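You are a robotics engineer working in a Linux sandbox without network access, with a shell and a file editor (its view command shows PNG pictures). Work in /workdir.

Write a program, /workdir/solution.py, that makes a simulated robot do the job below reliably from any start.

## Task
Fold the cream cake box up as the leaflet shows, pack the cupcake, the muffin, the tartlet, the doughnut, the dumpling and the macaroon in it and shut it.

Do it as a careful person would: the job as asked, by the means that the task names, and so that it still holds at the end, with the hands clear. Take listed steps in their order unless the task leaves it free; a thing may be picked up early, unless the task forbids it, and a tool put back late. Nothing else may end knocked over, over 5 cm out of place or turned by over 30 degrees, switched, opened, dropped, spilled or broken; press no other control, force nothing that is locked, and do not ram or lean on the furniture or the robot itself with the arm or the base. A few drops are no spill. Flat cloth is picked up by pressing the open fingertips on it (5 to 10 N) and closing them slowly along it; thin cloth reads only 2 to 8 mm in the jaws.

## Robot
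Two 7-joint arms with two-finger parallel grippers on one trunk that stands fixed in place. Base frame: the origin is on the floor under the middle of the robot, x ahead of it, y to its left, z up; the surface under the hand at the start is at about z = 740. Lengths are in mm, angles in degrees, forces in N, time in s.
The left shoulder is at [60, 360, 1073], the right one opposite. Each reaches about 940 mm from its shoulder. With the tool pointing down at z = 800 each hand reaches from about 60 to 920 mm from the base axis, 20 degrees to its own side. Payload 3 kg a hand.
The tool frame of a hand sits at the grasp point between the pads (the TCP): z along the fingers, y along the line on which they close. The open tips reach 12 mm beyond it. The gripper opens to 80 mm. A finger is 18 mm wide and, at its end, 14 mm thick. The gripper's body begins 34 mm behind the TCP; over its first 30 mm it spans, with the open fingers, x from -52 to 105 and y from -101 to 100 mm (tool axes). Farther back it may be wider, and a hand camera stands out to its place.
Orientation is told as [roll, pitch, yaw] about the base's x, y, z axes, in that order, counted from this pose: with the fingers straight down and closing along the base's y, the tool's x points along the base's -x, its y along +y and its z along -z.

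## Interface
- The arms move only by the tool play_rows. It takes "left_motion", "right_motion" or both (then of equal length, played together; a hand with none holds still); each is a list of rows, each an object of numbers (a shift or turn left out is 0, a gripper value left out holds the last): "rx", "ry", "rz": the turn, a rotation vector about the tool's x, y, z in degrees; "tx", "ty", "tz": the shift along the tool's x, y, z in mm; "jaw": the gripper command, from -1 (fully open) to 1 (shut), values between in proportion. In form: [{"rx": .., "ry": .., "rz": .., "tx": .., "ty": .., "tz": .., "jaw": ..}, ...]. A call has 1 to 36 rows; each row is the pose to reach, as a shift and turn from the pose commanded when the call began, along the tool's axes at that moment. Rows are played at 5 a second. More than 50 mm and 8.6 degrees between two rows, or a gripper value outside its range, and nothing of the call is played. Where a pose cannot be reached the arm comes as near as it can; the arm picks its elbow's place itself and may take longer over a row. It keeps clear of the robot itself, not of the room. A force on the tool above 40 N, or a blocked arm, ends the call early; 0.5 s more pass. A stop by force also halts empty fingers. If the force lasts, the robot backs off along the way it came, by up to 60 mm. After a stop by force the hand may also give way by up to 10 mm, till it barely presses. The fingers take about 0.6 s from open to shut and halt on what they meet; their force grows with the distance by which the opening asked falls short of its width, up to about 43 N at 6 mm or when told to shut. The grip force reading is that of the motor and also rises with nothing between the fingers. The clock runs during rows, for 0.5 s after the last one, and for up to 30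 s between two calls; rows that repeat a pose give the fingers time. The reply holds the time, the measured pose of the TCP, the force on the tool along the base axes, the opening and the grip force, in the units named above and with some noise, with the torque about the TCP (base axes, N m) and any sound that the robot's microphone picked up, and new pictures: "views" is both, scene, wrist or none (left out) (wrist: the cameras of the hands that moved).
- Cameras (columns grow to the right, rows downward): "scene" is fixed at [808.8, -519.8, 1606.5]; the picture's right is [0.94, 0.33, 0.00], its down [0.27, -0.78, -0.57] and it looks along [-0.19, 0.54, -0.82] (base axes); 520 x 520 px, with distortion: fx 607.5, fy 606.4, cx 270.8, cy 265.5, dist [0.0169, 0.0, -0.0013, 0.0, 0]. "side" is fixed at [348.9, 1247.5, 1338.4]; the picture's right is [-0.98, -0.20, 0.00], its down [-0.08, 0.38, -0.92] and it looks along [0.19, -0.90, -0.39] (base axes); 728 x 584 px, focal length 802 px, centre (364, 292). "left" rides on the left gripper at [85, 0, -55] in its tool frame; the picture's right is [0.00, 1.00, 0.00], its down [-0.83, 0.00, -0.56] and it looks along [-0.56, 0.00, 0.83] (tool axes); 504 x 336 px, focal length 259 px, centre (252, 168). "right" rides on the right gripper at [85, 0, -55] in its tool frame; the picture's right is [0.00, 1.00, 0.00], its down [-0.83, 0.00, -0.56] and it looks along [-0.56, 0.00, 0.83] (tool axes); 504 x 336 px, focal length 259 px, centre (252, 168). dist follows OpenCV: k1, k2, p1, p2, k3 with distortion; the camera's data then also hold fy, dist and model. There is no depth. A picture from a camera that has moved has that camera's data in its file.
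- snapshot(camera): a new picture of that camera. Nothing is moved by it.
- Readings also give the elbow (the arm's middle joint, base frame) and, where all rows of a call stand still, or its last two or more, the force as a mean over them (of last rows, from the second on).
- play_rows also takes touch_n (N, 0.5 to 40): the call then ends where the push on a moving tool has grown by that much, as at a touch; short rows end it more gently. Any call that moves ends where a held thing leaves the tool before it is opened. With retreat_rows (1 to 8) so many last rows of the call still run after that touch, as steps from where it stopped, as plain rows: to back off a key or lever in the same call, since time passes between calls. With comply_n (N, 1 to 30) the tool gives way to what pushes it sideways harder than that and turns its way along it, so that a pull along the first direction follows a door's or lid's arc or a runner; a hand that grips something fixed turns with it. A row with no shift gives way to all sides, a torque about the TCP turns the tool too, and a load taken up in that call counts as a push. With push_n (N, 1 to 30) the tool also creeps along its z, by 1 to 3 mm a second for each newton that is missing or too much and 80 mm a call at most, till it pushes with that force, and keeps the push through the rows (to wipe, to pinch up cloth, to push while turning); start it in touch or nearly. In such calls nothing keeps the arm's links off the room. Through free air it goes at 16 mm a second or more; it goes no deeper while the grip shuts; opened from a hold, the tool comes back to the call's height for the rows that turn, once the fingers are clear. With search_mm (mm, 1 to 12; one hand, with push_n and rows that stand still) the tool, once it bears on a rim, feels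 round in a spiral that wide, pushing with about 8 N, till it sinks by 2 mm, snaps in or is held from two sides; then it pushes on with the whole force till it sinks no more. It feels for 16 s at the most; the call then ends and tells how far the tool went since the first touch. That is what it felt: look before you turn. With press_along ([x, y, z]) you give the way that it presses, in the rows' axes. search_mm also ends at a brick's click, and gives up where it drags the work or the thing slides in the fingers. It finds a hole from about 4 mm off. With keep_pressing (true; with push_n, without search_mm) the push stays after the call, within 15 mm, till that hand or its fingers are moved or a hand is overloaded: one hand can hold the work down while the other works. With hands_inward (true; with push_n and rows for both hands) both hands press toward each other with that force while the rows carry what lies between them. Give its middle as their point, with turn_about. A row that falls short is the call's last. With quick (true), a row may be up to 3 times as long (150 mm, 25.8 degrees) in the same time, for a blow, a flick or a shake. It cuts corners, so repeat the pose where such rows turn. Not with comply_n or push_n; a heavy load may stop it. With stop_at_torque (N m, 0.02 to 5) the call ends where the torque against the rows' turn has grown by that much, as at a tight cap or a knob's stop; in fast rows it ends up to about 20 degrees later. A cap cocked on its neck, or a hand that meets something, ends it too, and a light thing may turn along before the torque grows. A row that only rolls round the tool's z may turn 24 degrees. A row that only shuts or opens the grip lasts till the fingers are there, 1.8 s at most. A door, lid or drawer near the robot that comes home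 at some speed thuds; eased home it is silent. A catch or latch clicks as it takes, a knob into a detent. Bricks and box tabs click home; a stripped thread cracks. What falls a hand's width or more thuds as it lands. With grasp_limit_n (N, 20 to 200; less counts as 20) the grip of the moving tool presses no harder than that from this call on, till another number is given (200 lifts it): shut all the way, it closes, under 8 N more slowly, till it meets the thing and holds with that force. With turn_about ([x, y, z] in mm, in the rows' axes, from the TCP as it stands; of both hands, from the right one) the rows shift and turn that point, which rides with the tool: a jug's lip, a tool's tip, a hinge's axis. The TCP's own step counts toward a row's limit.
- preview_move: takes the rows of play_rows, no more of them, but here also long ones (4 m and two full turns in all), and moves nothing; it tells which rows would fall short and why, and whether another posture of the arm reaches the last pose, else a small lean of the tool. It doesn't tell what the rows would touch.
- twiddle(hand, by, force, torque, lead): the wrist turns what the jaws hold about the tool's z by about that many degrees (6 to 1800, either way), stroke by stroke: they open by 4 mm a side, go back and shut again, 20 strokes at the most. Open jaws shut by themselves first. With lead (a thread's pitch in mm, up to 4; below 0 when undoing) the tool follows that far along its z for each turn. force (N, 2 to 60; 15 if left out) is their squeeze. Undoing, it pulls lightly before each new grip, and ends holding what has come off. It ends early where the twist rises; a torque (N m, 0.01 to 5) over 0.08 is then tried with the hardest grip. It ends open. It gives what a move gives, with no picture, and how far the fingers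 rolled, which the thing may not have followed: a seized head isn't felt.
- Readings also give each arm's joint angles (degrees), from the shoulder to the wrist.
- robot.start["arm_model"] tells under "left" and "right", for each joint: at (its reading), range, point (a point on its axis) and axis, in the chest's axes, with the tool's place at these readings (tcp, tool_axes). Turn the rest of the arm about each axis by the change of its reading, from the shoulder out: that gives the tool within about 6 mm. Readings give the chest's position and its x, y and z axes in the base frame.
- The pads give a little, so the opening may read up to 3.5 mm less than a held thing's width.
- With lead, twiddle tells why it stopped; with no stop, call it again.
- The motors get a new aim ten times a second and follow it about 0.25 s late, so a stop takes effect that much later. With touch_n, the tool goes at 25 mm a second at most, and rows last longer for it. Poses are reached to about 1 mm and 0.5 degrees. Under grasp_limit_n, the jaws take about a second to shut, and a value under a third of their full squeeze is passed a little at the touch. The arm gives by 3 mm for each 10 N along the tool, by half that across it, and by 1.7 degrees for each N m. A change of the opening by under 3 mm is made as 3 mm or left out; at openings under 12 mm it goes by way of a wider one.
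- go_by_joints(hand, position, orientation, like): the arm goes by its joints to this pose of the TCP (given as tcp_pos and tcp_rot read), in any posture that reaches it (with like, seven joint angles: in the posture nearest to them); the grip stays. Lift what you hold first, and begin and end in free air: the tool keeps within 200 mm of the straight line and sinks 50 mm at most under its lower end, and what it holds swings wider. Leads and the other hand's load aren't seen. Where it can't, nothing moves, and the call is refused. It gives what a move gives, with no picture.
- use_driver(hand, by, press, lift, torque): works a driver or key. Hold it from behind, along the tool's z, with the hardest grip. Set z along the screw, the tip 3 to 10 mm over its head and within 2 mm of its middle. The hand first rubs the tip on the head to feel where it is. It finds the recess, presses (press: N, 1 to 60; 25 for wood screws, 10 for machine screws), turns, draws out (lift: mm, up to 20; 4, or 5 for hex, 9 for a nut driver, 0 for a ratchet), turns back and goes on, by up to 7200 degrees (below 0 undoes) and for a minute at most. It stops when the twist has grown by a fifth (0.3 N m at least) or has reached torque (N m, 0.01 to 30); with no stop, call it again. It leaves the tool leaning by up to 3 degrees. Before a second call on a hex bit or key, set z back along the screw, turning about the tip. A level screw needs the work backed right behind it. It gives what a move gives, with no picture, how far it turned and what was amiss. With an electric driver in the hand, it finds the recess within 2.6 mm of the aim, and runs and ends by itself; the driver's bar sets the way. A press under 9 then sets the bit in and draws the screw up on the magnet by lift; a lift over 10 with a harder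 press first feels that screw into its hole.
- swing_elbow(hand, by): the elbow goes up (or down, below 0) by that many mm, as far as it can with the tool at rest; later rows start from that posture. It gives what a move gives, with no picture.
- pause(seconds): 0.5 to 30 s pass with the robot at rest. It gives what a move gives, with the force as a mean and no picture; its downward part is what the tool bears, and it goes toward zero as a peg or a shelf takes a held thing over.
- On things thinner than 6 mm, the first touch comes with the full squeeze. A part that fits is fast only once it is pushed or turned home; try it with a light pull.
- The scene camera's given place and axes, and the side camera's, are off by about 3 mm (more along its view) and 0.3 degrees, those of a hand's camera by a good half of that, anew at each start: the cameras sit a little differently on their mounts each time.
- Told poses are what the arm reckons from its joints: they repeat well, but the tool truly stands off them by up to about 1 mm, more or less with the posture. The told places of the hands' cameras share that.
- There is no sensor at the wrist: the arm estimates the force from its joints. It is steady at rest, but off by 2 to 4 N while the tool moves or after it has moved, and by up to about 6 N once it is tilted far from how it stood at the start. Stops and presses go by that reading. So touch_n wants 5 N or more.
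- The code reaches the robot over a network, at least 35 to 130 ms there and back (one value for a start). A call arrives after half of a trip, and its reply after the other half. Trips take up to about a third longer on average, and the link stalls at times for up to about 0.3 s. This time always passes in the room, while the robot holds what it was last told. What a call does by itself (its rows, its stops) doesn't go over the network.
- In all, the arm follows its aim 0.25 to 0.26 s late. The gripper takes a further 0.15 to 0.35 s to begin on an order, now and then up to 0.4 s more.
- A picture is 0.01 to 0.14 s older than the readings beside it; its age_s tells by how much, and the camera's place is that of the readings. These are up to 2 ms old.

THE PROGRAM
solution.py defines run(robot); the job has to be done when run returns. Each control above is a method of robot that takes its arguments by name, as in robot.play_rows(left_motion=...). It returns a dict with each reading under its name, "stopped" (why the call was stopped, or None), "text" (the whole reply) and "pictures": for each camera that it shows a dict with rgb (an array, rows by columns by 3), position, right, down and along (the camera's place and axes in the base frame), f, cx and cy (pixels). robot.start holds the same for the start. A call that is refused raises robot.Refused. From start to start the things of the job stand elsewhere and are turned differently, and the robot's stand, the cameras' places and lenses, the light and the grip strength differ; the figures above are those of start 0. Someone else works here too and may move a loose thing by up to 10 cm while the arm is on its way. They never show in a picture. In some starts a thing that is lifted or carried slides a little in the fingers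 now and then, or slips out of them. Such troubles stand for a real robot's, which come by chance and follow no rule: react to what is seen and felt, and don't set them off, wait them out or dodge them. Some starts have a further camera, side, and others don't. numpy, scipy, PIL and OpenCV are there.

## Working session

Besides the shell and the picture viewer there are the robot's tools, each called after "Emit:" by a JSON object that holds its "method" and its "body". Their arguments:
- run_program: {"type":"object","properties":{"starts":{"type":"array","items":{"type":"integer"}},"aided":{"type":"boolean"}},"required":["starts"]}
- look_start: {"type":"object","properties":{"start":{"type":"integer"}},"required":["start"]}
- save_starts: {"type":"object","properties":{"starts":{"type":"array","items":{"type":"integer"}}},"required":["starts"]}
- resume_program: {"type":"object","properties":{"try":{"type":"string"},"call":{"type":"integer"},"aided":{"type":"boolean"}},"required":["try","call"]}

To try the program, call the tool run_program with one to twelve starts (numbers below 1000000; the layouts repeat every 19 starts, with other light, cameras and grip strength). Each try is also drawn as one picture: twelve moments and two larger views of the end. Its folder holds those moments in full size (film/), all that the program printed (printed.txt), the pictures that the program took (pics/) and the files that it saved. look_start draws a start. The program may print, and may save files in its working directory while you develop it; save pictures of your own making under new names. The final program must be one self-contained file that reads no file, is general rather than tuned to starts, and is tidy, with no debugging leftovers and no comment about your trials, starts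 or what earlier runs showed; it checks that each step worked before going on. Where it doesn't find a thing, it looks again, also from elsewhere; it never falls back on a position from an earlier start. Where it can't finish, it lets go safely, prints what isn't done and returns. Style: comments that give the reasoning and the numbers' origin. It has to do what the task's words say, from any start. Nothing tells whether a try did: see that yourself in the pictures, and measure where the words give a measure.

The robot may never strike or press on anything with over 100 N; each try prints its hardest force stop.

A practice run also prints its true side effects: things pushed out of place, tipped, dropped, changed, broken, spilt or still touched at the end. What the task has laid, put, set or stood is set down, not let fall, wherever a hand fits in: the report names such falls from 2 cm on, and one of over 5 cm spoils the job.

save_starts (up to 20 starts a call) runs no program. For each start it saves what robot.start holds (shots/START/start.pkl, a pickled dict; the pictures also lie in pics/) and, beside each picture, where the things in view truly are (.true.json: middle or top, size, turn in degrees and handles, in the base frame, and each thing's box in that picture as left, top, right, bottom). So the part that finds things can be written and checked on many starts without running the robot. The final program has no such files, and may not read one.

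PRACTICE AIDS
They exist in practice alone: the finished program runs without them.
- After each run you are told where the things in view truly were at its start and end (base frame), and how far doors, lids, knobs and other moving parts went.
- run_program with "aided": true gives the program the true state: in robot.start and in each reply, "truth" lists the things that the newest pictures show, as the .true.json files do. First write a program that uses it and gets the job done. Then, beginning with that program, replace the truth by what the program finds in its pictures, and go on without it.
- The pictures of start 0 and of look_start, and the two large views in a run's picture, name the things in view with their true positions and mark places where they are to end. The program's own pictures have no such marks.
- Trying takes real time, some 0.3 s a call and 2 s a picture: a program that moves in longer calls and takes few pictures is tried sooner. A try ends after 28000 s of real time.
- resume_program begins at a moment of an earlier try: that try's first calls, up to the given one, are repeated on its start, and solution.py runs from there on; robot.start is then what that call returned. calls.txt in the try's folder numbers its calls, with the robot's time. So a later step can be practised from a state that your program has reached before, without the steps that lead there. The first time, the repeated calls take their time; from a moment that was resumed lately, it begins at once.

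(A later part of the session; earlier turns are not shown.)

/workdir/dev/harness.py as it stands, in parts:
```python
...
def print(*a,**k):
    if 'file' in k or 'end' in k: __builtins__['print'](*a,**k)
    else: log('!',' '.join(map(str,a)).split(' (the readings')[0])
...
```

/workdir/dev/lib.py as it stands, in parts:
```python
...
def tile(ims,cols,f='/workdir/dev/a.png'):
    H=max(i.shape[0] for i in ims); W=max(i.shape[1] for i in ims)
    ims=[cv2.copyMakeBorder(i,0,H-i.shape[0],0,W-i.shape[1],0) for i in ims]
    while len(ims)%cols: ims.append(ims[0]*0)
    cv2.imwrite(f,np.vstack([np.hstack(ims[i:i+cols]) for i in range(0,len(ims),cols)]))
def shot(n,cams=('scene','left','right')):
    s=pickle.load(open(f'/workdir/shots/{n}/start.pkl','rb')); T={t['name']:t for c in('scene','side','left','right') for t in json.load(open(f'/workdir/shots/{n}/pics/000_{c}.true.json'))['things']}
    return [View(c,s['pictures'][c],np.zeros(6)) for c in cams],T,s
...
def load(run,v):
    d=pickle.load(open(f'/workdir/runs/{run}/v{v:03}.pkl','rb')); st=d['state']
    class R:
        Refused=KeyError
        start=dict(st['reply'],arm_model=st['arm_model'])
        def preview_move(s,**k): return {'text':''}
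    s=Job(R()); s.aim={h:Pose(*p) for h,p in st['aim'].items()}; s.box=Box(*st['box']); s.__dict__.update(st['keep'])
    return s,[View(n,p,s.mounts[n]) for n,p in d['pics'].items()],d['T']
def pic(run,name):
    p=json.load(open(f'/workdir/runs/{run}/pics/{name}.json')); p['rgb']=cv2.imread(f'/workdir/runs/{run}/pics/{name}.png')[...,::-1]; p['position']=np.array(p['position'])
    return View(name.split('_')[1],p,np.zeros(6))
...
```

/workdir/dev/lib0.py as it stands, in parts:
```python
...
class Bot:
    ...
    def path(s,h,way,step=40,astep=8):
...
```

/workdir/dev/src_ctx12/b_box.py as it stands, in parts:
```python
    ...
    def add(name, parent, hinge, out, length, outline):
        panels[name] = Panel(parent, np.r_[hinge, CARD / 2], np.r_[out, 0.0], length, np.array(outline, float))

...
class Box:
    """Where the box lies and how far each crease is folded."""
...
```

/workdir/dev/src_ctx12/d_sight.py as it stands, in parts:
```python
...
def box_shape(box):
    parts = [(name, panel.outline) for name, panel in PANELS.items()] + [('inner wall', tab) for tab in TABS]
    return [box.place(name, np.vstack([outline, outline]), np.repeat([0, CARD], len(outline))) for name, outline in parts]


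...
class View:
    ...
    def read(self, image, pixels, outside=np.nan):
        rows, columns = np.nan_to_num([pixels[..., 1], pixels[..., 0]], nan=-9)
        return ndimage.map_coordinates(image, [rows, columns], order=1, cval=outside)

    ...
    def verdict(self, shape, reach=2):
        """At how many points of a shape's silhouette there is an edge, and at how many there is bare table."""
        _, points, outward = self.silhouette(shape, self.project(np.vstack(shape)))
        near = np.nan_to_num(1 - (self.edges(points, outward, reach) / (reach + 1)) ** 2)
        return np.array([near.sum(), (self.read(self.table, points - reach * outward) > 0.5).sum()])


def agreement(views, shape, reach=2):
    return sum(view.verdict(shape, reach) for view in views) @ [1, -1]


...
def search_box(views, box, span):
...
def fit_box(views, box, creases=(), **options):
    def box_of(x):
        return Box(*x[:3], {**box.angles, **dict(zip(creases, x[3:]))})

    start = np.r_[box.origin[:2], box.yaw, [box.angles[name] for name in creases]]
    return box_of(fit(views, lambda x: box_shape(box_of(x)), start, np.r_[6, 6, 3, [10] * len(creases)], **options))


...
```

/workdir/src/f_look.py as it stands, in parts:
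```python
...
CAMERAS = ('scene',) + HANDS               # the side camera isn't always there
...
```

View /workdir/runs/140_start310/film.png

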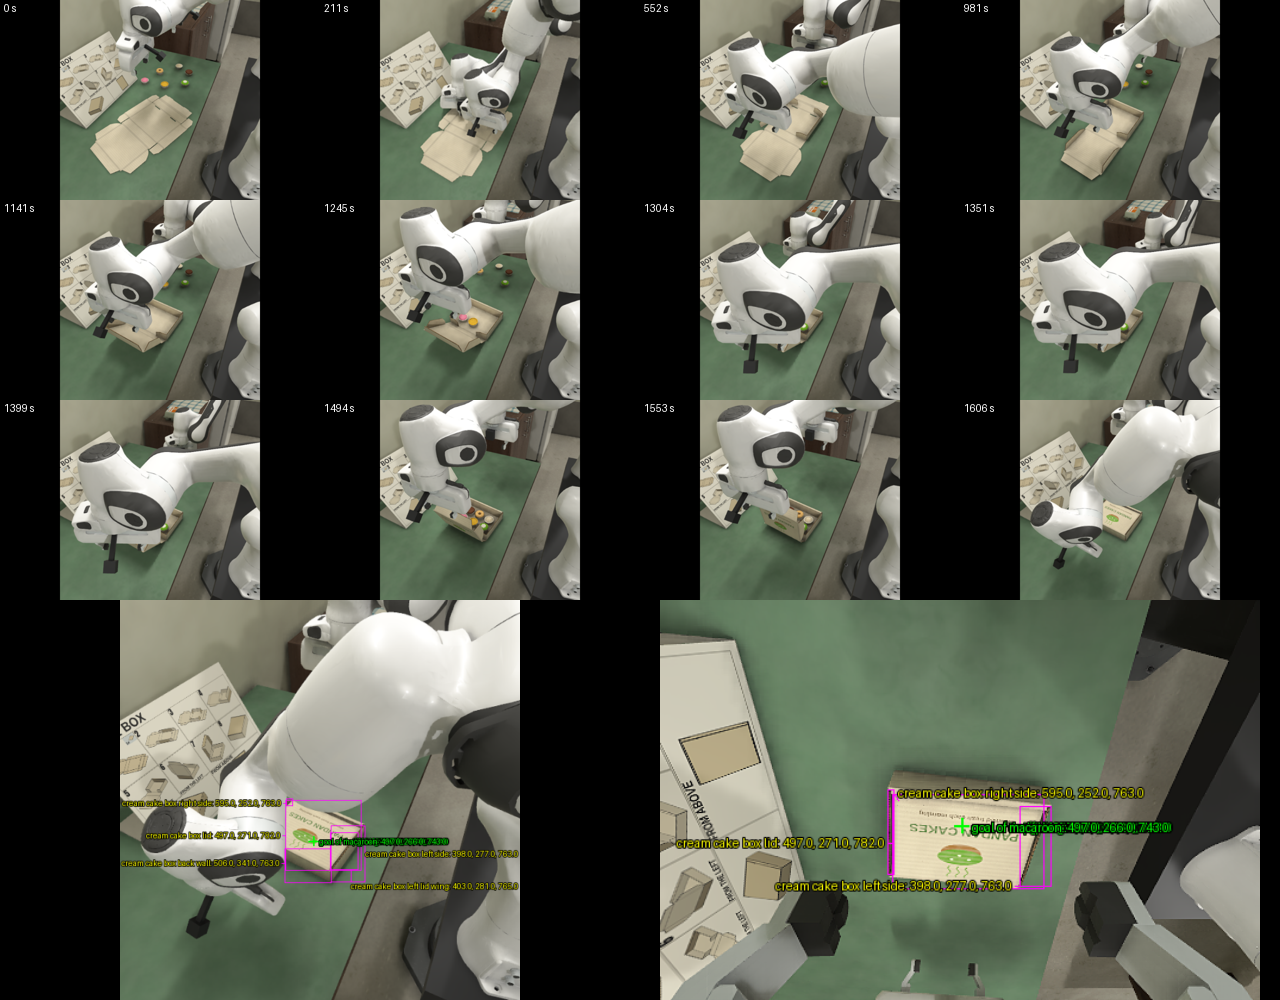

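```bash
cd /workdir && cp solution.py dev/solution_140.py && cp -r src dev/src_140; for s in 310 306; do echo == $s; grep -n -B7 -A3 "go_by_joints" runs/140_start$s/calls.txt | grep -v preview | cut -c1-150 | head -16; done; grep -v "snapshot\|preview" runs/140_start310/calls.txt | grep -n -B6 -A3 -i "block" | cut -c1-170; ls runs/140_start310/film
```

```text
== 310
563-563 960.6 s play_rows
564-564 964.0 s play_rows
565:565 968.3 s go_by_joints
566:566 970.9 s go_by_joints
568-568 974.6 s play_rows
569-569 980.0 s play_rows
== 306
82-82 96.4 s play_rows
83-83 99.6 s play_rows
84:84 103.2 s go_by_joints
85:85 106.7 s go_by_joints
87-87 110.3 s play_rows
88-88 115.1 s play_rows
00_0s.png
01_211s.png
02_552s.png
03_981s.png
04_1141s.png
05_1245s.png
06_1304s.png
07_1351s.png
08_1399s.png
09_1494s.png
10_1553s.png
11_1606s.png
```

```bash
cd /workdir && sed -n '520,566p' runs/140_start310/calls.txt | awk '{printf "%s:%s:%s ",$1,$2,substr($4,1,5)}'; echo; sed -n '40,85p' runs/140_start306/calls.txt | awk '{printf "%s:%s:%s ",$1,$2,substr($4,1,5)}'; echo; cat dev/again.py; cat dev/strokes.py; sed -n '/def fold_on_lid/,$p' src/g_fold.py
```

```text
520:909.5:play_ 521:909.6:previ 522:913.0:play_ 523:917.4:play_ 524:918.5:pause 525:918.6:snaps 526:918.7:snaps 527:918.8:snaps 528:920.6:previ 529:920.7:previ 530:924.1:play_ 531:927.1:play_ 532:927.2:previ 533:930.3:play_ 534:931.7:play_ 535:931.8:snaps 536:932.0:snaps 537:935.4:play_ 538:943.1:play_ 539:947.7:pause 540:949.3:play_ 541:951.0:play_ 542:952.8:play_ 543:955.3:previ 544:955.4:previ 545:955.6:previ 546:955.9:previ 547:956.0:previ 548:956.2:previ 549:956.5:previ 550:956.8:previ 551:957.0:previ 552:957.3:previ 553:957.4:previ 554:957.5:previ 555:957.7:previ 556:957.8:previ 557:958.0:previ 558:958.1:previ 559:958.3:previ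 560:958.5:previ 561:958.7:previ 562:958.9:previ 563:960.6:play_ 564:964.0:play_ 565:968.3:go_by 566:970.9:go_by 
40:73.0:play_ 41:73.7:play_ 42:73.7:snaps 43:73.8:snaps 44:77.0:play_ 45:78.6:play_ 46:79.9:play_ 47:83.1:play_ 48:86.6:pause 49:88.4:play_ 50:89.3:play_ 51:90.7:play_ 52:90.8:previ 53:90.9:previ 54:91.0:previ 55:91.1:previ 56:91.3:previ 57:91.4:previ 58:91.6:previ 59:91.8:previ 60:92.0:previ 61:92.1:previ 62:92.2:previ 63:92.4:previ 64:92.5:previ 65:92.7:previ 66:92.8:previ 67:92.9:previ 68:93.1:previ 69:93.3:previ 70:93.4:previ 71:93.6:previ 72:93.7:previ 73:93.8:previ 74:93.9:previ 75:94.0:previ 76:94.2:previ 77:94.3:previ 78:94.4:previ 79:94.6:previ 80:94.7:previ 81:94.9:previ 82:96.4:play_ 83:99.6:play_ 84:103.2:go_by 85:106.7:go_by 
# again.py "run call x,y,yaw {angles} steps" ... : dev build that resumes unaided runs at a look's pause; the survey is redone offline
import base64,os
exec(open('/workdir/dev/lib.py').read())
src=''.join(open(f).read() for f in sorted(glob.glob('/workdir/src/[a-y]_*.py'))); A=[]
LONG={(''.join(w[0] for w in k.split()).upper() if ' ' in k else k):k for k in PANELS}
EARS=dict(LS=83,RS=83,LFE=73,RFE=73,LBE=80,RBE=80); LOCK=dict(EARS,LS=89,RS=89,LFE=90,RFE=90,FW=90,WT=85,IW=95)
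for a in sys.argv[1:]:
    r,c,p,ang,steps=a.split(' ',4); f=f'/tmp/sv_{r}.pkl'
    if not os.path.exists(f):
        j=surveyed(r); pickle.dump(({k:getattr(j,k) for k in ('mounts','table','leaflet','loose','boxed','things')},j.robot.start['arm_model']),open(f,'wb'))
    keep,arm=pickle.load(open(f,'rb'))
    t=[float(l.split()[1]) for l in open(f'/workdir/runs/{r}/calls.txt') if l.split()[0]==c][0]
    A.append((dict(t=t,aim={},box=(*eval(p),{**Box(0,0,0).angles,**{LONG[k]:v for k,v in eval(ang).items()}}),keep=keep,holder=None,arm_model=arm),steps.split(';')))
s='\nimport pickle,base64\nALL=pickle.loads(base64.b64decode(%r))\n'%base64.b64encode(pickle.dumps(A))
extra=open('/workdir/dev/extra.py').read() if os.path.exists('/workdir/dev/extra.py') else ''
open('/workdir/solution.py','w').write(src+s+open('/workdir/dev/harness.py').read()+extra+'''
def run(robot):
    global STATE
    STATE,steps=min(ALL,key=lambda a:abs(a[0]['t']-robot.start['time_s']))
    d=Dev(robot); d.aim={h:d.pose(h) for h in HANDS}; d.keep_looking(d.look); d.mark('again')
    for step in steps:
        try: eval(step,dict(globals(),d=d))
        except (Unfinished,Setback) as e: print('UNFINISHED',e)
''')
# strokes.py run : calls of an unaided run grouped by looks (look = pause + 3 snapshots)
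import sys
L=[l.split() for l in open(f'/workdir/runs/{sys.argv[1]}/calls.txt') if l.split()[0].isdigit()]
a,b=(int(x) for x in (sys.argv[2:4] or (0,99999)))
s='';t0=0;i=0
while i<len(L):
    n,t,k=int(L[i][0]),float(L[i][1]),L[i][3]
    if k=='pause' and [x[3] for x in L[i+1:i+4]]==['snapshot']*3:
        if a<=n<=b: print(s,'-> LOOK',n,t)
        s=''; i+=4; t0=float(L[i-1][1]); continue
    s+={'play_rows':f' {t-t0:.0f}','pause':f' w{t-t0:.0f}','snapshot':'*','preview_move':'?'}.get(k,' '+k); t0=t; i+=1
    def fold_on_lid(self, name):
        """Wings and flap are too short to be lifted flat. With the lid hovering, a pad gets under them."""
        s = PANELS[name].out[0]
        # A wing is taken at its corner and pushed toward the tray, since only there the other hand finds room.
        spots = [((129.8 * s, 244), 90 - 46 * s)] if s else [((u, 299), 90) for u in (0, -50, 50)]
        if s and self.box.angles[name] > 25:
            self.pinch_over(name, -25 * s, 171)         # the arm gives by 10 degrees of that
        elif self.edge_height(name, spots[0][0]) >= 8:
            self.pry(name, spots, {name: 75, 'back wall': 0, 'lid': 0})
        elif s:
            self.tip_tray()
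        else:
            self.lift_by_wing(36, 4)
```

```bash
cd /workdir && cat > solution.py <<'E'
def run(robot):
    print(robot.start['text'][:900])
    for c in ('scene','left','side'):
        try: robot.snapshot(camera=c)
        except Exception as e: print(e)
E
sed -n '/def pinch_over/,/def fold_on_lid/p' src/g_fold.py | tail -8; python3 -c "
import pickle;s=pickle.load(open('/workdir/shots/0/start.pkl','rb'));print(s['arm_model']['left']['range'])"
```

```text
                   for hand in HANDS for how in product((1, -1), (10, 14, 18))]
        hand, _, _, how = self.set_up(strokes, {name: peak, 'back wall': 0}, lambda a, b: abs(b.how[0]) / 40 + abs(b.how[1]) / 60)
        self.move(hand, [ready(how)], 15)
        self.move(hand, [pose_at(how, angle) for angle in np.linspace(start, peak, 34)])
        self.wait(4)
        self.move(hand, [shifted(self.aim[hand], z * UP) for z in (3, 8, 16, 30, 55)])

    def fold_on_lid(self, name):
[[-164.0, 164.0], [-99.0, 99.0], [-164.0, 164.0], [6.0, 174.0], [-164.0, 164.0], [-33.0, 179.0], [-209.0, 119.0]]
```

Emit:
{"method": "resume_program", "body": {"try": "140_start310", "call": 539}}

```text
start 310: the program ran to its end; ended at 948 s after 3 calls; force stops 0; side effects: order box is still touched; order box lid is still touched; order box right dust is still touched; picture: runs/141_start310/film.png
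truly, at the start (base frame, mm): cream cake box middle [501.0, 270.0, 741.0], turned -22.0 degrees; cupcake middle [459.0, -41.0, 754.0], turned 129.0 degrees; cream cake box inside top [501.0, 272.0, 743.0], turned -22.0 degrees; muffin middle [471.0, -146.0, 755.0], turned 15.0 degrees; tartlet middle [559.0, 18.0, 752.0], turned -137.0 degrees; doughnut middle [638.0, -84.0, 754.0], turned -11.0 degrees; dumpling middle [680.0, 31.0, 755.0], turned -80.0 degrees; macaroon middle [550.0, -185.0, 755.0], turned 46.0 degrees; cream cake box right side middle [613.0, 225.0, 741.0], turned to 0.0 degrees (shut 90.0, open 0.0); cream cake box right back ear middle [649.0, 316.0, 741.0], turned to 0.0 degrees (shut 90.0, open 0.0); cream cake box right front ear middle [575.0, 132.0, 741.0], turned to -0.0 degrees (shut 90.0, open 0.0); cream cake box back wall middle [537.0, 361.0, 741.0], turned to -0.0 degrees (shut 90.0, open 0.0); cream cake box front wall middle [464.0, 179.0, 741.0], turned to -0.0 degrees (shut 90.0, open 0.0); cream cake box wall top middle [455.0, 156.0, 741.0], turned to -0.0 degrees (shut 90.0, open 0.0); cream cake box inner wall middle [446.0, 133.0, 741.0], turned to 0.0 degrees (shut 90.0, open 0.0); leaflet middle [845.0, 224.0, 873.0], turned -95.0 degrees
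truly, at the end (base frame, mm): cream cake box middle [491.0, 261.0, 741.0], turned -7.0 degrees; cupcake middle [459.0, -41.0, 754.0], turned 129.0 degrees; cream cake box inside top [491.0, 262.0, 743.0], turned -7.0 degrees; muffin middle [471.0, -146.0, 755.0], turned 15.0 degrees; cream cake box right lid wing middle [594.0, 443.0, 748.0], turned to 157.5 degrees (shut 90.0, open 0.0); cream cake box inner wall middle [482.0, 192.0, 764.0], turned to 96.8 degrees (shut 90.0, open 0.0); cream cake box front wall middle [481.0, 185.0, 763.0], turned to 89.4 degrees (shut 90.0, open 0.0); cream cake box lid middle [515.0, 451.0, 741.0], turned to -0.0 degrees (shut 90.0, open 0.0); cream cake box back wall middle [503.0, 358.0, 741.0], turned to 0.0 degrees (shut 90.0, open 0.0); cream cake box left side middle [392.0, 273.0, 763.0], turned to 89.4 degrees (shut 90.0, open 0.0); cream cake box lid flap middle [526.0, 538.0, 742.0], turned to 0.4 degrees (shut 90.0, open 0.0); cream cake box left back ear middle [426.0, 346.0, 763.0], turned to 81.6 degrees (shut 90.0, open 0.0); cream cake box left lid wing middle [423.0, 465.0, 758.0], turned to 94.7 degrees (shut 90.0, open 0.0); leaflet middle [845.0, 224.0, 873.0], turned -95.0 degrees
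truly, parts that move: cream cake box right side turns from 90 (shut) to 0 (open) degrees: 0 at the start, 0 to 152.1 on the way, 88.6 at the end; cream cake box right back ear turns from 90 (shut) to 0 (open) degrees: 0 at the start, -22 to 141.4 on the way, 80.9 at the end; cream cake box right front ear turns from 90 (shut) to 0 (open) degrees: -0 at the start, -50 to 128.2 on the way, 89.5 at the end; cream cake box back wall turns from 90 (shut) to 0 (open) degrees: -0 at the start, -0.1 to 14.9 on the way, 0 at the end; cream cake box front wall turns from 90 (shut) to 0 (open) degrees: -0 at the start, -0.1 to 90.6 on the way, 89.4 at the end; cream cake box wall top turns from 90 (shut) to 0 (open) degrees: -0 at the start, -0 to 98.8 on the way, 82.1 at the end; cream cake box inner wall turns from 90 (shut) to 0 (open) degrees: 0 at the start, -1.4 to 105.9 on the way, 96.8 at the end; cream cake box left side turns from 90 (shut) to 0 (open) degrees: 0 at the start, 0 to 152.8 on the way, 89.4 at the end
time_s: 947.7
left_tcp_pos: [573.0, 430.7, 760.1]
left_tcp_rot: [15.2, 0.1, -97.4]
left_wrist_force: [3.0, 0.3, 14.8]
left_mean force: [2.87, 0.33, 14.75]
left_torque: [0.17, 0.41, 0.02]
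left_grip_width: 21.3
left_grip_force: 1.0
left_joint angles: [9.6, 44.0, -31.1, 114.5, -110.1, -27.6, 7.4]
left_elbow: [334.0, 357.1, 1250.9]
right_tcp_pos: [487.0, 234.0, 757.2]
right_tcp_rot: [-0.4, -17.7, 82.8]
right_wrist_force: [-0.3, 0.4, 20.2]
right_mean force: [-0.35, 0.39, 20.21]
right_torque: [0.1, 0.22, 0.1]
right_grip_width: 0.0
right_grip_force: 22.5
right_joint angles: [29.8, 57.9, 26.0, 90.2, -28.1, 22.9, -16.2]
right_elbow: [309.0, -175.9, 1178.0]
chest position: [-0.5, -0.4, 1073.1]
chest axes: [[1.0, 0.0, 0.0006], [0.0, 1.0, 0.0003], [-0.0006, -0.0003, 1.0]]
stops so far: 1
```

```bash
cd /workdir && cp dev/solution_140.py solution.py; ls runs/141_start310/pics
```

```text
592_scene.json
592_scene.png
593_left.json
593_left.png
594_side.json
594_side.png
```

```bash
cd /workdir && python3 - <<'E'
exec(open('/workdir/dev/lib.py').read())
tile([cv2.imread(f'runs/141_start310/pics/{n}.png') for n in ('592_scene','594_side')],2)
E
```

```text
(no output)
```

View /workdir/dev/a.png

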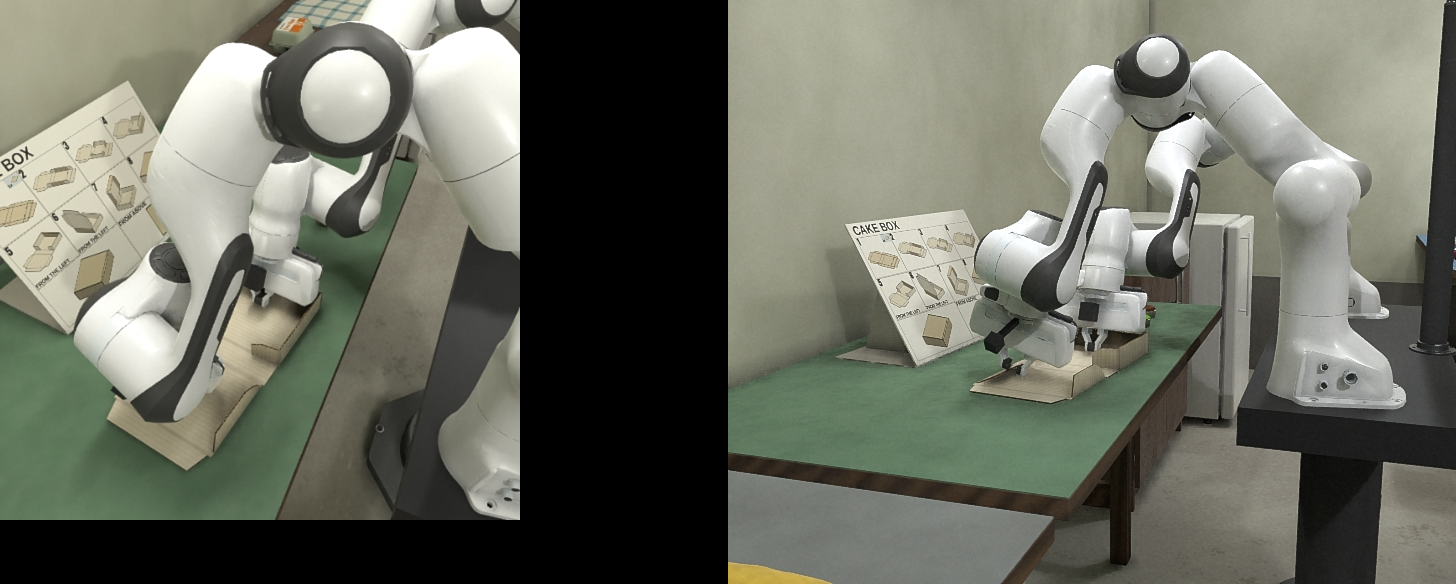

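```bash
cd /workdir && cat src/b_box.py; sed -n '/def lock_front/,/def hoist_front/p' src/g_fold.py; cat src/i_shut.py; python3 -m pyflakes solution.py 2>&1 | head; awk 'length>130' solution.py | wc -l; grep -n -i "trial\|earlier\|practice\|debug\|start [0-9]\|run [0-9]\|open(\|pickle\|TODO" solution.py
```

```text
# ---------------------------------------------------------------------------- the box
# Box frame: the origin is on the table under the middle of the floor, v points to the lid,
# u to the right side (away from the robot), z up. The cut is measured off the flat blank.
CARD = 2.8
Panel = namedtuple('Panel', 'parent hinge out length outline')


def make_panels():
    panels = {}

    def add(name, parent, hinge, out, length, outline):
        panels[name] = Panel(parent, np.r_[hinge, CARD / 2], np.r_[out, 0.0], length, np.array(outline, float))

    def across(half):
        return half + [(-u, v) for u, v in reversed(half)]

    add('floor', None, (0, 0), (0, 1), 0, across([(99, -76.5), (99, 76.5)]))
    add('front wall', 'floor', (0, -76.5), (0, -1), 43.1, across([(99, -119.6), (99, -76.5)]))
    add('wall top', 'front wall', (0, -119.6), (0, -1), 6.7, across([(96, -126.3), (96, -119.6)]))
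    add('inner wall', 'wall top', (0, -126.3), (0, -1), 41.3, across([(93.5, -167.6), (96, -126.3)]))
    add('back wall', 'floor', (0, 76.5), (0, 1), 43.2, across([(99, 76.5), (99, 119.7)]))
    add('lid', 'back wall', (0, 119.7), (0, 1), 143.8, across([(94.4, 119.7), (94.4, 263.5)]))
    add('lid flap', 'lid', (0, 263.5), (0, 1), 35.5, across([(89, 263.5), (77, 299)]))
    for side, s in (('left', -1), ('right', 1)):
        def mirror(outline):
            return [(s * u, v) for u, v in outline][::s]
        add(side + ' side', 'floor', (s * 99, 0), (s, 0), 43,
            mirror([(99, -74.5), (142, -74.5), (142, 74.5), (99, 74.5)]))
        add(side + ' front ear', side + ' side', (s * 120, -73.3), (0, -1), 56.1,
            mirror([(101, -73.3), (101, -129.4), (129, -129.4), (140, -110), (140, -73.3)]))
        add(side + ' back ear', side + ' side', (s * 120, 73.3), (0, 1), 51.7,
            mirror([(101, 73.3), (140, 73.3), (140, 104), (129.5, 125), (101, 125)]))
        add(side + ' lid wing', 'lid', (s * 94.4, 205), (s, 0), 35.4,
            mirror([(94.4, 126), (108, 131.5), (121, 146), (129.8, 167), (129.8, 244), (94.4, 257)]))
    return panels


PANELS = make_panels()
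FRONT = ('front wall', 'wall top', 'inner wall')
LOCKED = (90, 85, 95)                      # these creases' angles with the tabs in their slots
TRAY = {**dict(zip(FRONT, LOCKED)), 'left side': 89, 'right side': 89, 'left front ear': 90, 'right front ear': 90}
TABS = [np.array([(38, -167.6), (40, -170.7), (68, -170.7), (70, -167.6)]) * [s, 1] for s in (-1, 1)]    # on the inner wall


def along_outline(outline, spacing):
    """Points at about that spacing round a closed outline."""
    return np.vstack([np.linspace(a, b, int(np.linalg.norm(b - a) / spacing) + 1, endpoint=False)
                      for a, b in zip(outline, np.roll(outline, -1, 0))])


class Box:
    """Where the box lies and how far each crease is folded."""

    def __init__(self, x, y, yaw, angles=None):
        self.origin = np.array([x, y, TABLE])
        self.yaw = yaw
        self.axes = turn(UP, yaw)
        self.angles = dict(angles or dict.fromkeys(PANELS, 0.0))

    def bent(self, angles):
        return Box(*self.origin[:2], self.yaw, {**self.angles, **angles})

    def slope(self):
        """How far the lid has come round in all; 180 is shut."""
        return self.angles['back wall'] + self.angles['lid']

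    def point(self, u, v, z=0.0):
        return self.origin + self.axes @ [u, v, z]

    def heading(self, degrees):
        return self.axes @ [*cos_sin(degrees), 0]

    def local(self, p):
        return (p - self.origin) @ self.axes

    def frame(self, name):
        """Turn and shift that take a panel from the flat blank to the base frame."""
        panel = PANELS[name]
        if panel.parent is None:
            return self.axes, self.origin
        R, t = self.frame(panel.parent)
        fold = turn([panel.out[1], -panel.out[0], 0], self.angles[name])
        return R @ fold, t + R @ (panel.hinge - fold @ panel.hinge)

    def crease(self, name):
        """A crease's middle, the way in which its panel points when flat, and the way in which it folds."""
        panel = PANELS[name]
        R, t = self.frame(panel.parent)
        return R @ panel.hinge + t, R @ panel.out, R[:, 2]

    def place(self, name, flat, z=CARD / 2):
        R, t = self.frame(name)
        return np.c_[flat, np.full(len(flat), z)] @ R.T + t

    def rim(self, spacing=10):
        return np.vstack([self.place(name, along_outline(panel.outline, spacing)) for name, panel in PANELS.items()])

    def lock_front(self, hand, R):
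        def at(*where):
            return astride_wall(self.box, R, *where)

        # The tabs ride on the floor, so the inner wall has to rise by 3 mm between the pads. Rocking lets it.
        self.move(hand, [at(7, opening) for opening in (20, 13) for _ in range(4)])
        for _ in range(4):
            self.move(hand, [at(7, 6.6, pitch) for pitch in (0, 0, 4, 8, 4, 0, -4, -8, -4, 0, 0)])
            if self.pose(hand).w < 10.5:
                break
        # The tabs are now over their slots. As the hand pulls down and leans inward by 10 degrees,
        # the inner pad sinks 2 mm more than the outer one and takes them in.
        self.move(hand, [at(-1, 6.6, 0, lean) for lean in (0, 0, 2, 4, 6, 8, 10, 10, 7, 4, 0, 0)], 2)
        self.move(hand, [at(4, 12)] * 4 + [at(8, 24)] * 4, 3)
        self.move(hand, [at(58, 24)] * 2 + [at(58, 0)] * 4, 15)
        # A press on the top seats them, each with a click.
        for force in (25, 32):
            self.move(hand, [shifted(at(46, 0), self.arms[hand].give(self.aim[hand].p, -force * UP))] * 3, 2)
            if self.clicks >= len(TABS):
                break
        self.move(hand, [at(55, 0)], 4)
        self.lockings += 1

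    def locked(self):
        """Tabs that miss their slots may stick on the floor for minutes and keep the wall up, so their clicks
        are the proof. In case those went unheard, three whole goes count as well."""
        return self.box.angles['front wall'] >= 80 and (self.clicks >= len(TABS) or self.lockings >= 3)

    def hoist_front(self):

# ---------------------------------------------------------------------------- shutting
# Back wall, lid and the fingers' reach under the lid, as the two rise together under a light push.
RISE = np.array([(0, 0, 3), (5, 5, 5), (12, 10, 8), (18, 13, 11), (26, 14, 14), (35, 14, 17), (45, 12, 20), (75, 12, 20),
                 (88, 14, 20), (90, 25, 20), (90, 60, 20)], float)


def lid_at(box, back, lid):
    return box.bent({'back wall': back, 'lid': lid})


def scoop(box, along, slope, clear=0.0):
    """Shut fingers, leaning back, behind the front edge of a lid that has risen by `slope` degrees in all."""
    back, lid, bite = (np.interp(slope, RISE[:, :2].sum(1), column) for column in RISE.T)
    box, R = lid_at(box, back, lid), upright(box.yaw + 90, 45)
    _, ray, inward = box.frame('lid')[0].T
    lip = box.place('lid', [(along, 263.5)], 0)[0] + bite * (R[:, 2] if R[:, 2] @ inward < 0 else -ray)
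    return Pose(lip + clear * box.heading(90) - R @ [np.copysign(HALF_FINGER, R[:, 0] @ inward), 0, TIP], R, 0)


def astride(box, flip, back, lid):
    """One fingertip on the lid, 62 mm from its crease, and the other behind the back wall."""
    slope = 180 - back - lid
    roll = min(36, slope + 14)
    (c, s), behind = cos_sin(roll), box.heading(90)
    across, down = s * UP - c * behind, -s * behind - c * UP
    R = np.column_stack([np.cross(flip * across, down), flip * across, down])
    spot = lid_at(box, back, lid).place('lid', [(0, 119.7 + 62)], -FINGER / 2 * abs(cos_sin(slope - roll)[1]))[0]
    return Pose(spot - TIP * down - (32 + FINGER / 2) * across, R, 64)


def from_the_front(box, v, z, pitch, opening):
    """A hand that leans away from the lid, with the leading edge of its fingertips at that place."""
    R = upright(box.yaw + 90, -pitch)
    return Pose(box.point(0, v, z) - R @ [-HALF_FINGER, 0, TIP], R, opening)


class Shutter(Packer):
    def raise_lid(self, peak, seconds):
        """Stands the back wall up with the lid, till that slopes by `peak` degrees, and lets them spring back."""
        if self.edge_height('lid', (0, 263.5)) < 20:        # too low for the fingertips to get under it
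            return self.lift_by_wing(56, 22)
        first = max(7, self.box.slope() - 3)
        strokes = [Option('left', [hovering(scoop(self.box, u, first, 40))]
                          + [scoop(self.box, u, *at) for at in ((first, 40), (57, 0), (peak, 0))], abs(u) / 30, u) for u in (0, -30, 30)]
        holds = [Option('right', [pose, hovering(pose)], 0, (u, -74)) for u in (0, -20, -40, 20) for pitch in (0, -20, -40)
                 for pose in [tip_at(self.box.point(u, -74, 46), upright(self.box.yaw + 90, pitch), 0)]]
        u = self.set_up(strokes, {'back wall': 88, 'lid': peak - 95}, lambda a, b: abs(a.how - b.how[0]) / 40, holds).how
        self.guesses += [{'back wall': back, 'lid': lid} for back in (35, 45, 55) for lid in (5, 15, 25)]
        self.move('left', [scoop(self.box, u, first, 40)] * 2, 20)
        self.move('left', [scoop(self.box, u, first)], 5)
        self.move('left', [scoop(self.box, u, slope) for slope in np.arange(peak, first, -4)[::-1]], 15)
        self.wait(seconds)
        self.move('left', [scoop(self.box, u, slope) for slope in np.linspace(peak, 0.38 * peak, 14)]
                  + [scoop(self.box, u, 0.38 * peak, 50)], 25)

    def shut_lid(self):
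        """The left hand brings the lid down. The right one first keeps the box from sliding away."""
        now, behind = (self.box.angles['back wall'], self.box.angles['lid']), self.box.heading(90)
        room = 75 + 3 * max(0, 62 - self.box.slope())        # for the palm to come down behind the lid's far end
        for flip in (-1, 1):
            first, stop = shifted(astride(self.box, flip, *now), room * behind), from_the_front(self.box, -95, 39, 40, 70)
            legs = self.legs({'left': first, 'right': stop})
            if legs and self.rehearse(legs + [('left', [astride(self.box, flip, 90, 75)])]):
                break
        else:
            raise Setback('the hands found no room at the lid')
        self.follow(legs)
        self.confirm('right')
        box = self.box
        self.guesses = [{'back wall': back, 'lid': lid, 'lid flap': flap} for back in (45, 58, 70, 88)
                        for lid, flap in ((20, 45), (35, 45), (45, 65), (58, 65), (75, 75), (92, 88))]
        self.box = box.bent(self.guesses[-1])
        try:
            self.move('right', [from_the_front(box, -79, 39, 40, 70)], 6)
            self.move('left', [shifted(astride(box, flip, *now), 45 * behind)]
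                      + [astride(box, flip, *np.maximum(at, now)) for at in ((65, 35), (80, 40), (90, 42), (90, 50), (90, 57))], 12)
            self.move('right', [from_the_front(box, -119, 39, 40, 70)], 20)
            self.move('left', [astride(box, flip, 90, lid) for lid in (66, 70, 75)], 6)
            self.tuck_flap(box, flip)
        finally:
            # The left hand leaves first, since a lid that springs back against it pushes the box away.
            self.move('left', [shifted(self.aim['left'], 60 * UP + k * behind) for k in (20, 140)], 8)
            self.move('right', [shifted(self.aim['right'], -45 * behind)], 15)

    def tuck_flap(self, box, flip):
        """The right hand bends the flap in and guides it past the front wall like a shoehorn."""
        def span():
            a, b = self.pose('left'), self.pose('right')
            return (a.p + a.R @ [0, -flip * a.w / 2, TIP] - b.p - b.R @ [-HALF_FINGER, 0, TIP]) @ box.heading(90)

        self.move('right', [from_the_front(box, -110, 50, 10, 0)], 20)
        self.move('right', [from_the_front(box, -66, 50, 10, 0)], 3.5)
        # The flap's end has to be 6 mm inside the inner wall, which is 150 mm from the back of the box.
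        for _ in range(3):
            if span() > 144.5:
                self.move('right', [shifted(self.aim['right'], min(span() - 143.3, 12) * box.heading(90))], 3)
        # Card that slides under loaded fingertips jerks unless it goes very slowly.
        self.move('left', [astride(box, flip, 90, lid) for lid in (80, 84, 87)], 1)
        self.move('right', [from_the_front(box, -90, 50, 18, 0)], 8)
        self.move('left', [astride(box, flip, 90, 94)], 1.2)
        self.wait(5)
python3.13: No module named pyflakes
6
```

```bash
cd /workdir && python3 - <<'E'
import ast,re
src=open('solution.py').read(); t=ast.parse(src)
names=set()
for n in ast.walk(t):
    if isinstance(n,(ast.FunctionDef,ast.ClassDef)): names.add(n.name)
for n in t.body:
    if isinstance(n,ast.Assign):
        for x in n.targets:
            if isinstance(x,ast.Name): names.add(x.id)
    if isinstance(n,(ast.Import,ast.ImportFrom)): names|={a.asname or a.name for a in n.names}
used=[n.id for n in ast.walk(t) if isinstance(n,ast.Name) and isinstance(n.ctx,ast.Load)]+[n.attr for n in ast.walk(t) if isinstance(n,ast.Attribute)]
print('unused',[n for n in names if n not in used])
for f in ast.walk(t):
    if isinstance(f,ast.FunctionDef):
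        loads={n.id for n in ast.walk(f) if isinstance(n,ast.Name) and isinstance(n.ctx,ast.Load)}
        st={n.id for n in ast.walk(f) if isinstance(n,ast.Name) and isinstance(n.ctx,ast.Store)}|{a.arg for a in f.args.args}
        u=st-loads-{'_','self'}
        if u: print(f.name,u)
E
```

```text
unused []
```

Emit:
{"method": "save_starts", "body": {"starts": [400,401,402,403,404,405,406,407,408,409,410,411,412,413,414,415,416,417,418,419]}}

```text
shots/400: start.pkl, pics/000_scene.true.json, pics/000_right.true.json, pics/000_left.true.json, pics/000_side.true.json
shots/401: start.pkl, pics/000_scene.true.json, pics/000_right.true.json, pics/000_left.true.json, pics/000_side.true.json
shots/402: start.pkl, pics/000_scene.true.json, pics/000_right.true.json, pics/000_left.true.json, pics/000_side.true.json
shots/403: start.pkl, pics/000_scene.true.json, pics/000_right.true.json, pics/000_left.true.json, pics/000_side.true.json
shots/404: start.pkl, pics/000_scene.true.json, pics/000_right.true.json, pics/000_left.true.json, pics/000_side.true.json
shots/405: start.pkl, pics/000_scene.true.json, pics/000_right.true.json, pics/000_left.true.json, pics/000_side.true.json
shots/406: start.pkl, pics/000_scene.true.json, pics/000_right.true.json, pics/000_left.true.json, pics/000_side.true.json
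shots/407: start.pkl, pics/000_scene.true.json, pics/000_right.true.json, pics/000_left.true.json, pics/000_side.true.json
shots/408: start.pkl, pics/000_scene.true.json, pics/000_right.true.json, pics/000_left.true.json, pics/000_side.true.json
shots/409: start.pkl, pics/000_scene.true.json, pics/000_right.true.json, pics/000_left.true.json, pics/000_side.true.json
shots/410: start.pkl, pics/000_scene.true.json, pics/000_right.true.json, pics/000_left.true.json, pics/000_side.true.json
shots/411: start.pkl, pics/000_scene.true.json, pics/000_right.true.json, pics/000_left.true.json, pics/000_side.true.json
shots/412: start.pkl, pics/000_scene.true.json, pics/000_right.true.json, pics/000_left.true.json, pics/000_side.true.json
shots/413: start.pkl, pics/000_scene.true.json, pics/000_right.true.json, pics/000_left.true.json, pics/000_side.true.json
shots/414: start.pkl, pics/000_scene.true.json, pics/000_right.true.json, pics/000_left.true.json, pics/000_side.true.json
shots/415: start.pkl, pics/000_scene.true.json, pics/000_right.true.json, pics/000_left.true.json, pics/000_side.true.json
shots/416: start.pkl, pics/000_scene.true.json, pics/000_right.true.json, pics/000_left.true.json, pics/000_side.true.json
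shots/417: start.pkl, pics/000_scene.true.json, pics/000_right.true.json, pics/000_left.true.json, pics/000_side.true.json
shots/418: start.pkl, pics/000_scene.true.json, pics/000_right.true.json, pics/000_left.true.json, pics/000_side.true.json
shots/419: start.pkl, pics/000_scene.true.json, pics/000_right.true.json, pics/000_left.true.json, pics/000_side.true.json
```

Emit:
{"method": "save_starts", "body": {"starts": [420,421,422,423,424,425,426,427,428,429,430,431,432,433,434,435,436,437,438,439]}}

```text
shots/420: start.pkl, pics/000_scene.true.json, pics/000_right.true.json, pics/000_left.true.json, pics/000_side.true.json
shots/421: start.pkl, pics/000_scene.true.json, pics/000_right.true.json, pics/000_left.true.json, pics/000_side.true.json
shots/422: start.pkl, pics/000_scene.true.json, pics/000_right.true.json, pics/000_left.true.json, pics/000_side.true.json
shots/423: start.pkl, pics/000_scene.true.json, pics/000_right.true.json, pics/000_left.true.json, pics/000_side.true.json
shots/424: start.pkl, pics/000_scene.true.json, pics/000_right.true.json, pics/000_left.true.json, pics/000_side.true.json
shots/425: start.pkl, pics/000_scene.true.json, pics/000_right.true.json, pics/000_left.true.json, pics/000_side.true.json
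shots/426: start.pkl, pics/000_scene.true.json, pics/000_right.true.json, pics/000_left.true.json, pics/000_side.true.json
shots/427: start.pkl, pics/000_scene.true.json, pics/000_right.true.json, pics/000_left.true.json, pics/000_side.true.json
shots/428: start.pkl, pics/000_scene.true.json, pics/000_right.true.json, pics/000_left.true.json, pics/000_side.true.json
shots/429: start.pkl, pics/000_scene.true.json, pics/000_right.true.json, pics/000_left.true.json, pics/000_side.true.json
shots/430: start.pkl, pics/000_scene.true.json, pics/000_right.true.json, pics/000_left.true.json, pics/000_side.true.json
shots/431: start.pkl, pics/000_scene.true.json, pics/000_right.true.json, pics/000_left.true.json, pics/000_side.true.json
shots/432: start.pkl, pics/000_scene.true.json, pics/000_right.true.json, pics/000_left.true.json, pics/000_side.true.json
shots/433: start.pkl, pics/000_scene.true.json, pics/000_right.true.json, pics/000_left.true.json, pics/000_side.true.json
shots/434: start.pkl, pics/000_scene.true.json, pics/000_right.true.json, pics/000_left.true.json, pics/000_side.true.json
shots/435: start.pkl, pics/000_scene.true.json, pics/000_right.true.json, pics/000_left.true.json, pics/000_side.true.json
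shots/436: start.pkl, pics/000_scene.true.json, pics/000_right.true.json, pics/000_left.true.json, pics/000_side.true.json
shots/437: start.pkl, pics/000_scene.true.json, pics/000_right.true.json, pics/000_left.true.json, pics/000_side.true.json
shots/438: start.pkl, pics/000_scene.true.json, pics/000_right.true.json, pics/000_left.true.json, pics/000_side.true.json
shots/439: start.pkl, pics/000_scene.true.json, pics/000_right.true.json, pics/000_left.true.json, pics/000_side.true.json
```

Emit:
{"method": "save_starts", "body": {"starts": [440,441,442,443,444,445,446,447,448,449,450,451,452,453,454,455,456,457,458,459]}}

```text
shots/440: start.pkl, pics/000_scene.true.json, pics/000_right.true.json, pics/000_left.true.json, pics/000_side.true.json
shots/441: start.pkl, pics/000_scene.true.json, pics/000_right.true.json, pics/000_left.true.json, pics/000_side.true.json
shots/442: start.pkl, pics/000_scene.true.json, pics/000_right.true.json, pics/000_left.true.json, pics/000_side.true.json
shots/443: start.pkl, pics/000_scene.true.json, pics/000_right.true.json, pics/000_left.true.json, pics/000_side.true.json
shots/444: start.pkl, pics/000_scene.true.json, pics/000_right.true.json, pics/000_left.true.json, pics/000_side.true.json
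shots/445: start.pkl, pics/000_scene.true.json, pics/000_right.true.json, pics/000_left.true.json, pics/000_side.true.json
shots/446: start.pkl, pics/000_scene.true.json, pics/000_right.true.json, pics/000_left.true.json, pics/000_side.true.json
shots/447: start.pkl, pics/000_scene.true.json, pics/000_right.true.json, pics/000_left.true.json, pics/000_side.true.json
shots/448: start.pkl, pics/000_scene.true.json, pics/000_right.true.json, pics/000_left.true.json, pics/000_side.true.json
shots/449: start.pkl, pics/000_scene.true.json, pics/000_right.true.json, pics/000_left.true.json, pics/000_side.true.json
shots/450: start.pkl, pics/000_scene.true.json, pics/000_right.true.json, pics/000_left.true.json, pics/000_side.true.json
shots/451: start.pkl, pics/000_scene.true.json, pics/000_right.true.json, pics/000_left.true.json, pics/000_side.true.json
shots/452: start.pkl, pics/000_scene.true.json, pics/000_right.true.json, pics/000_left.true.json, pics/000_side.true.json
shots/453: start.pkl, pics/000_scene.true.json, pics/000_right.true.json, pics/000_left.true.json, pics/000_side.true.json
shots/454: start.pkl, pics/000_scene.true.json, pics/000_right.true.json, pics/000_left.true.json, pics/000_side.true.json
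shots/455: start.pkl, pics/000_scene.true.json, pics/000_right.true.json, pics/000_left.true.json, pics/000_side.true.json
shots/456: start.pkl, pics/000_scene.true.json, pics/000_right.true.json, pics/000_left.true.json, pics/000_side.true.json
shots/457: start.pkl, pics/000_scene.true.json, pics/000_right.true.json, pics/000_left.true.json, pics/000_side.true.json
shots/458: start.pkl, pics/000_scene.true.json, pics/000_right.true.json, pics/000_left.true.json, pics/000_side.true.json
shots/459: start.pkl, pics/000_scene.true.json, pics/000_right.true.json, pics/000_left.true.json, pics/000_side.true.json
```

```bash
cd /workdir && cat > dev/light.py <<'E'
exec(open('/workdir/dev/lib.py').read())
import os
def stats(V):
    o=[]
    for v in V:
        raw=np.asarray(v.picture['rgb'],float); m=ndimage.binary_erosion(v.table>0.5,iterations=4)
        r,g,b=np.median(raw[m],0); noise=(raw[...,1]-cv2.GaussianBlur(raw[...,1],(0,0),1.5))[m].std()
        o.append((np.percentile(raw[m][:,1],85),np.log(g/r),np.log(g/b),100*noise/g))
    return np.array(o)
S={n:stats(shot(n)[0]) for n in range(400,460)}
R={int(d.split('start')[1]):stats([pic(os.path.basename(d),'000_'+c) for c in CAMERAS]) for g in (125,134,138,140) for d in glob.glob(f'/workdir/runs/{g}_*')}
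for k,name in enumerate(('bright','tint','warm','noise')):
    for cams,cn in (((1,2),'hand'),((0,),'scene')):
        for f,sg in ((np.min,1),(np.max,-1)):
            a=sorted((sg*f(s[cams,k]),n) for n,s in S.items())[:3]; b=sorted((sg*f(s[cams,k]),n) for n,s in R.items())[:1]
            print(name,cn,f.__name__,' '.join(f'{n}:{sg*x:.2f}' for x,n in a),'| run',' '.join(f'{n}:{sg*x:.2f}' for x,n in b))
print('both bright',sorted(((round(s[1:,0].min()),n) for n,s in {**S,**R}.items()),reverse=True)[:6])
E
python3 dev/light.py
```

```text
bright hand min 425:87.00 457:89.00 413:91.00 | run 213:96.00
bright hand max 405:196.00 455:185.00 415:181.00 | run 237:182.00
bright scene min 451:106.00 457:107.00 433:110.00 | run 311:102.00
bright scene max 414:158.00 439:156.00 412:152.00 | run 321:180.00
tint hand min 453:0.13 458:0.14 400:0.15 | run 101:0.13
tint hand max 407:0.31 420:0.30 430:0.30 | run 231:0.30
tint scene min 454:0.12 453:0.13 448:0.14 | run 242:0.15
tint scene max 406:0.32 421:0.31 438:0.28 | run 231:0.31
warm hand min 431:0.15 421:0.16 422:0.17 | run 219:0.17
warm hand max 458:0.37 435:0.34 400:0.34 | run 304:0.35
warm scene min 421:0.12 449:0.16 422:0.16 | run 231:0.17
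warm scene max 419:0.34 458:0.33 454:0.32 | run 304:0.32
noise hand min 441:0.54 450:0.56 455:0.57 | run 237:0.53
noise hand max 413:2.37 410:2.24 405:2.16 | run 110:2.26
noise scene min 416:0.59 430:0.60 414:0.61 | run 212:0.52
noise scene max 444:2.00 432:2.00 454:1.98 | run 213:2.04
both bright [(157, 440), (151, 231), (148, 314), (144, 423), (144, 415), (143, 411)]
```

```bash
cd /workdir && cat > dev/t.py <<'E'
exec(open('/workdir/dev/lib.py').read())
from multiprocessing import Pool
def one(n):
    V,T,s=shot(n); b=T['cream cake box']
    both=[fit_box(V, search_box(V, Box(570, 100, yaw), (280, 400, 88))) for yaw in (0, 180)]
    box=max(both,key=lambda x: agreement(V, box_shape(x), 4))
    box=fit_box(V,box,mounts=True)
    ver=np.array([v.verdict(box_shape(box),4) for v in V])
    sums=[]
    for v in V:
        m=ndimage.binary_erosion(v.table>0.5,iterations=4); r,g,bl=np.median(v.rgb[m],0); sums.append(np.log(g/r)+np.log(g/bl))
    return n,np.linalg.norm(box.origin[:2]-b['centre'][:2]),abs(box.yaw-b['yaw']),ver.sum(0)[1]/ver.sum(0)[0],min(sums),int(np.argmin(sums))
with Pool(2) as Q: R=Q.map(one,range(400,460))
for k,sg in ((1,-1),(2,-1),(3,-1),(4,1)): print([(r[0],round(float(r[k]),2)) for r in sorted(R,key=lambda r:sg*r[k])[:5]])
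ims=[]
low=sorted(R,key=lambda r:r[4])[:2]
for n,c in [(r[0],r[5]) for r in low]+[(405,None),(425,None)]:
    V=shot(n)[0]
    if c is None: c=1+(np.argmax if n==405 else np.argmin)([np.percentile(v.rgb[v.table>0.5][:,1],85) for v in V[1:]])
    v=V[c]; im=np.ascontiguousarray(np.asarray(v.picture['rgb'])[...,::-1]); e=cv2.morphologyEx(v.table,cv2.MORPH_GRADIENT,np.ones((2,2)))>0; im[e]=(0,0,255); ims.append(cv2.resize(im,None,fx=336/im.shape[0],fy=336/im.shape[0],interpolation=cv2.INTER_AREA))
tile(ims,2)
E
python3 dev/t.py
```

```text
[(417, 4.19), (405, 4.02), (458, 3.65), (404, 3.4), (440, 3.11)]
[(426, 0.63), (459, 0.59), (428, 0.56), (407, 0.52), (450, 0.51)]
[(400, 0.01), (454, 0.01), (418, 0.0), (456, 0.0), (429, 0.0)]
[(422, 0.38), (431, 0.39), (453, 0.4), (405, 0.4), (445, 0.4)]
```

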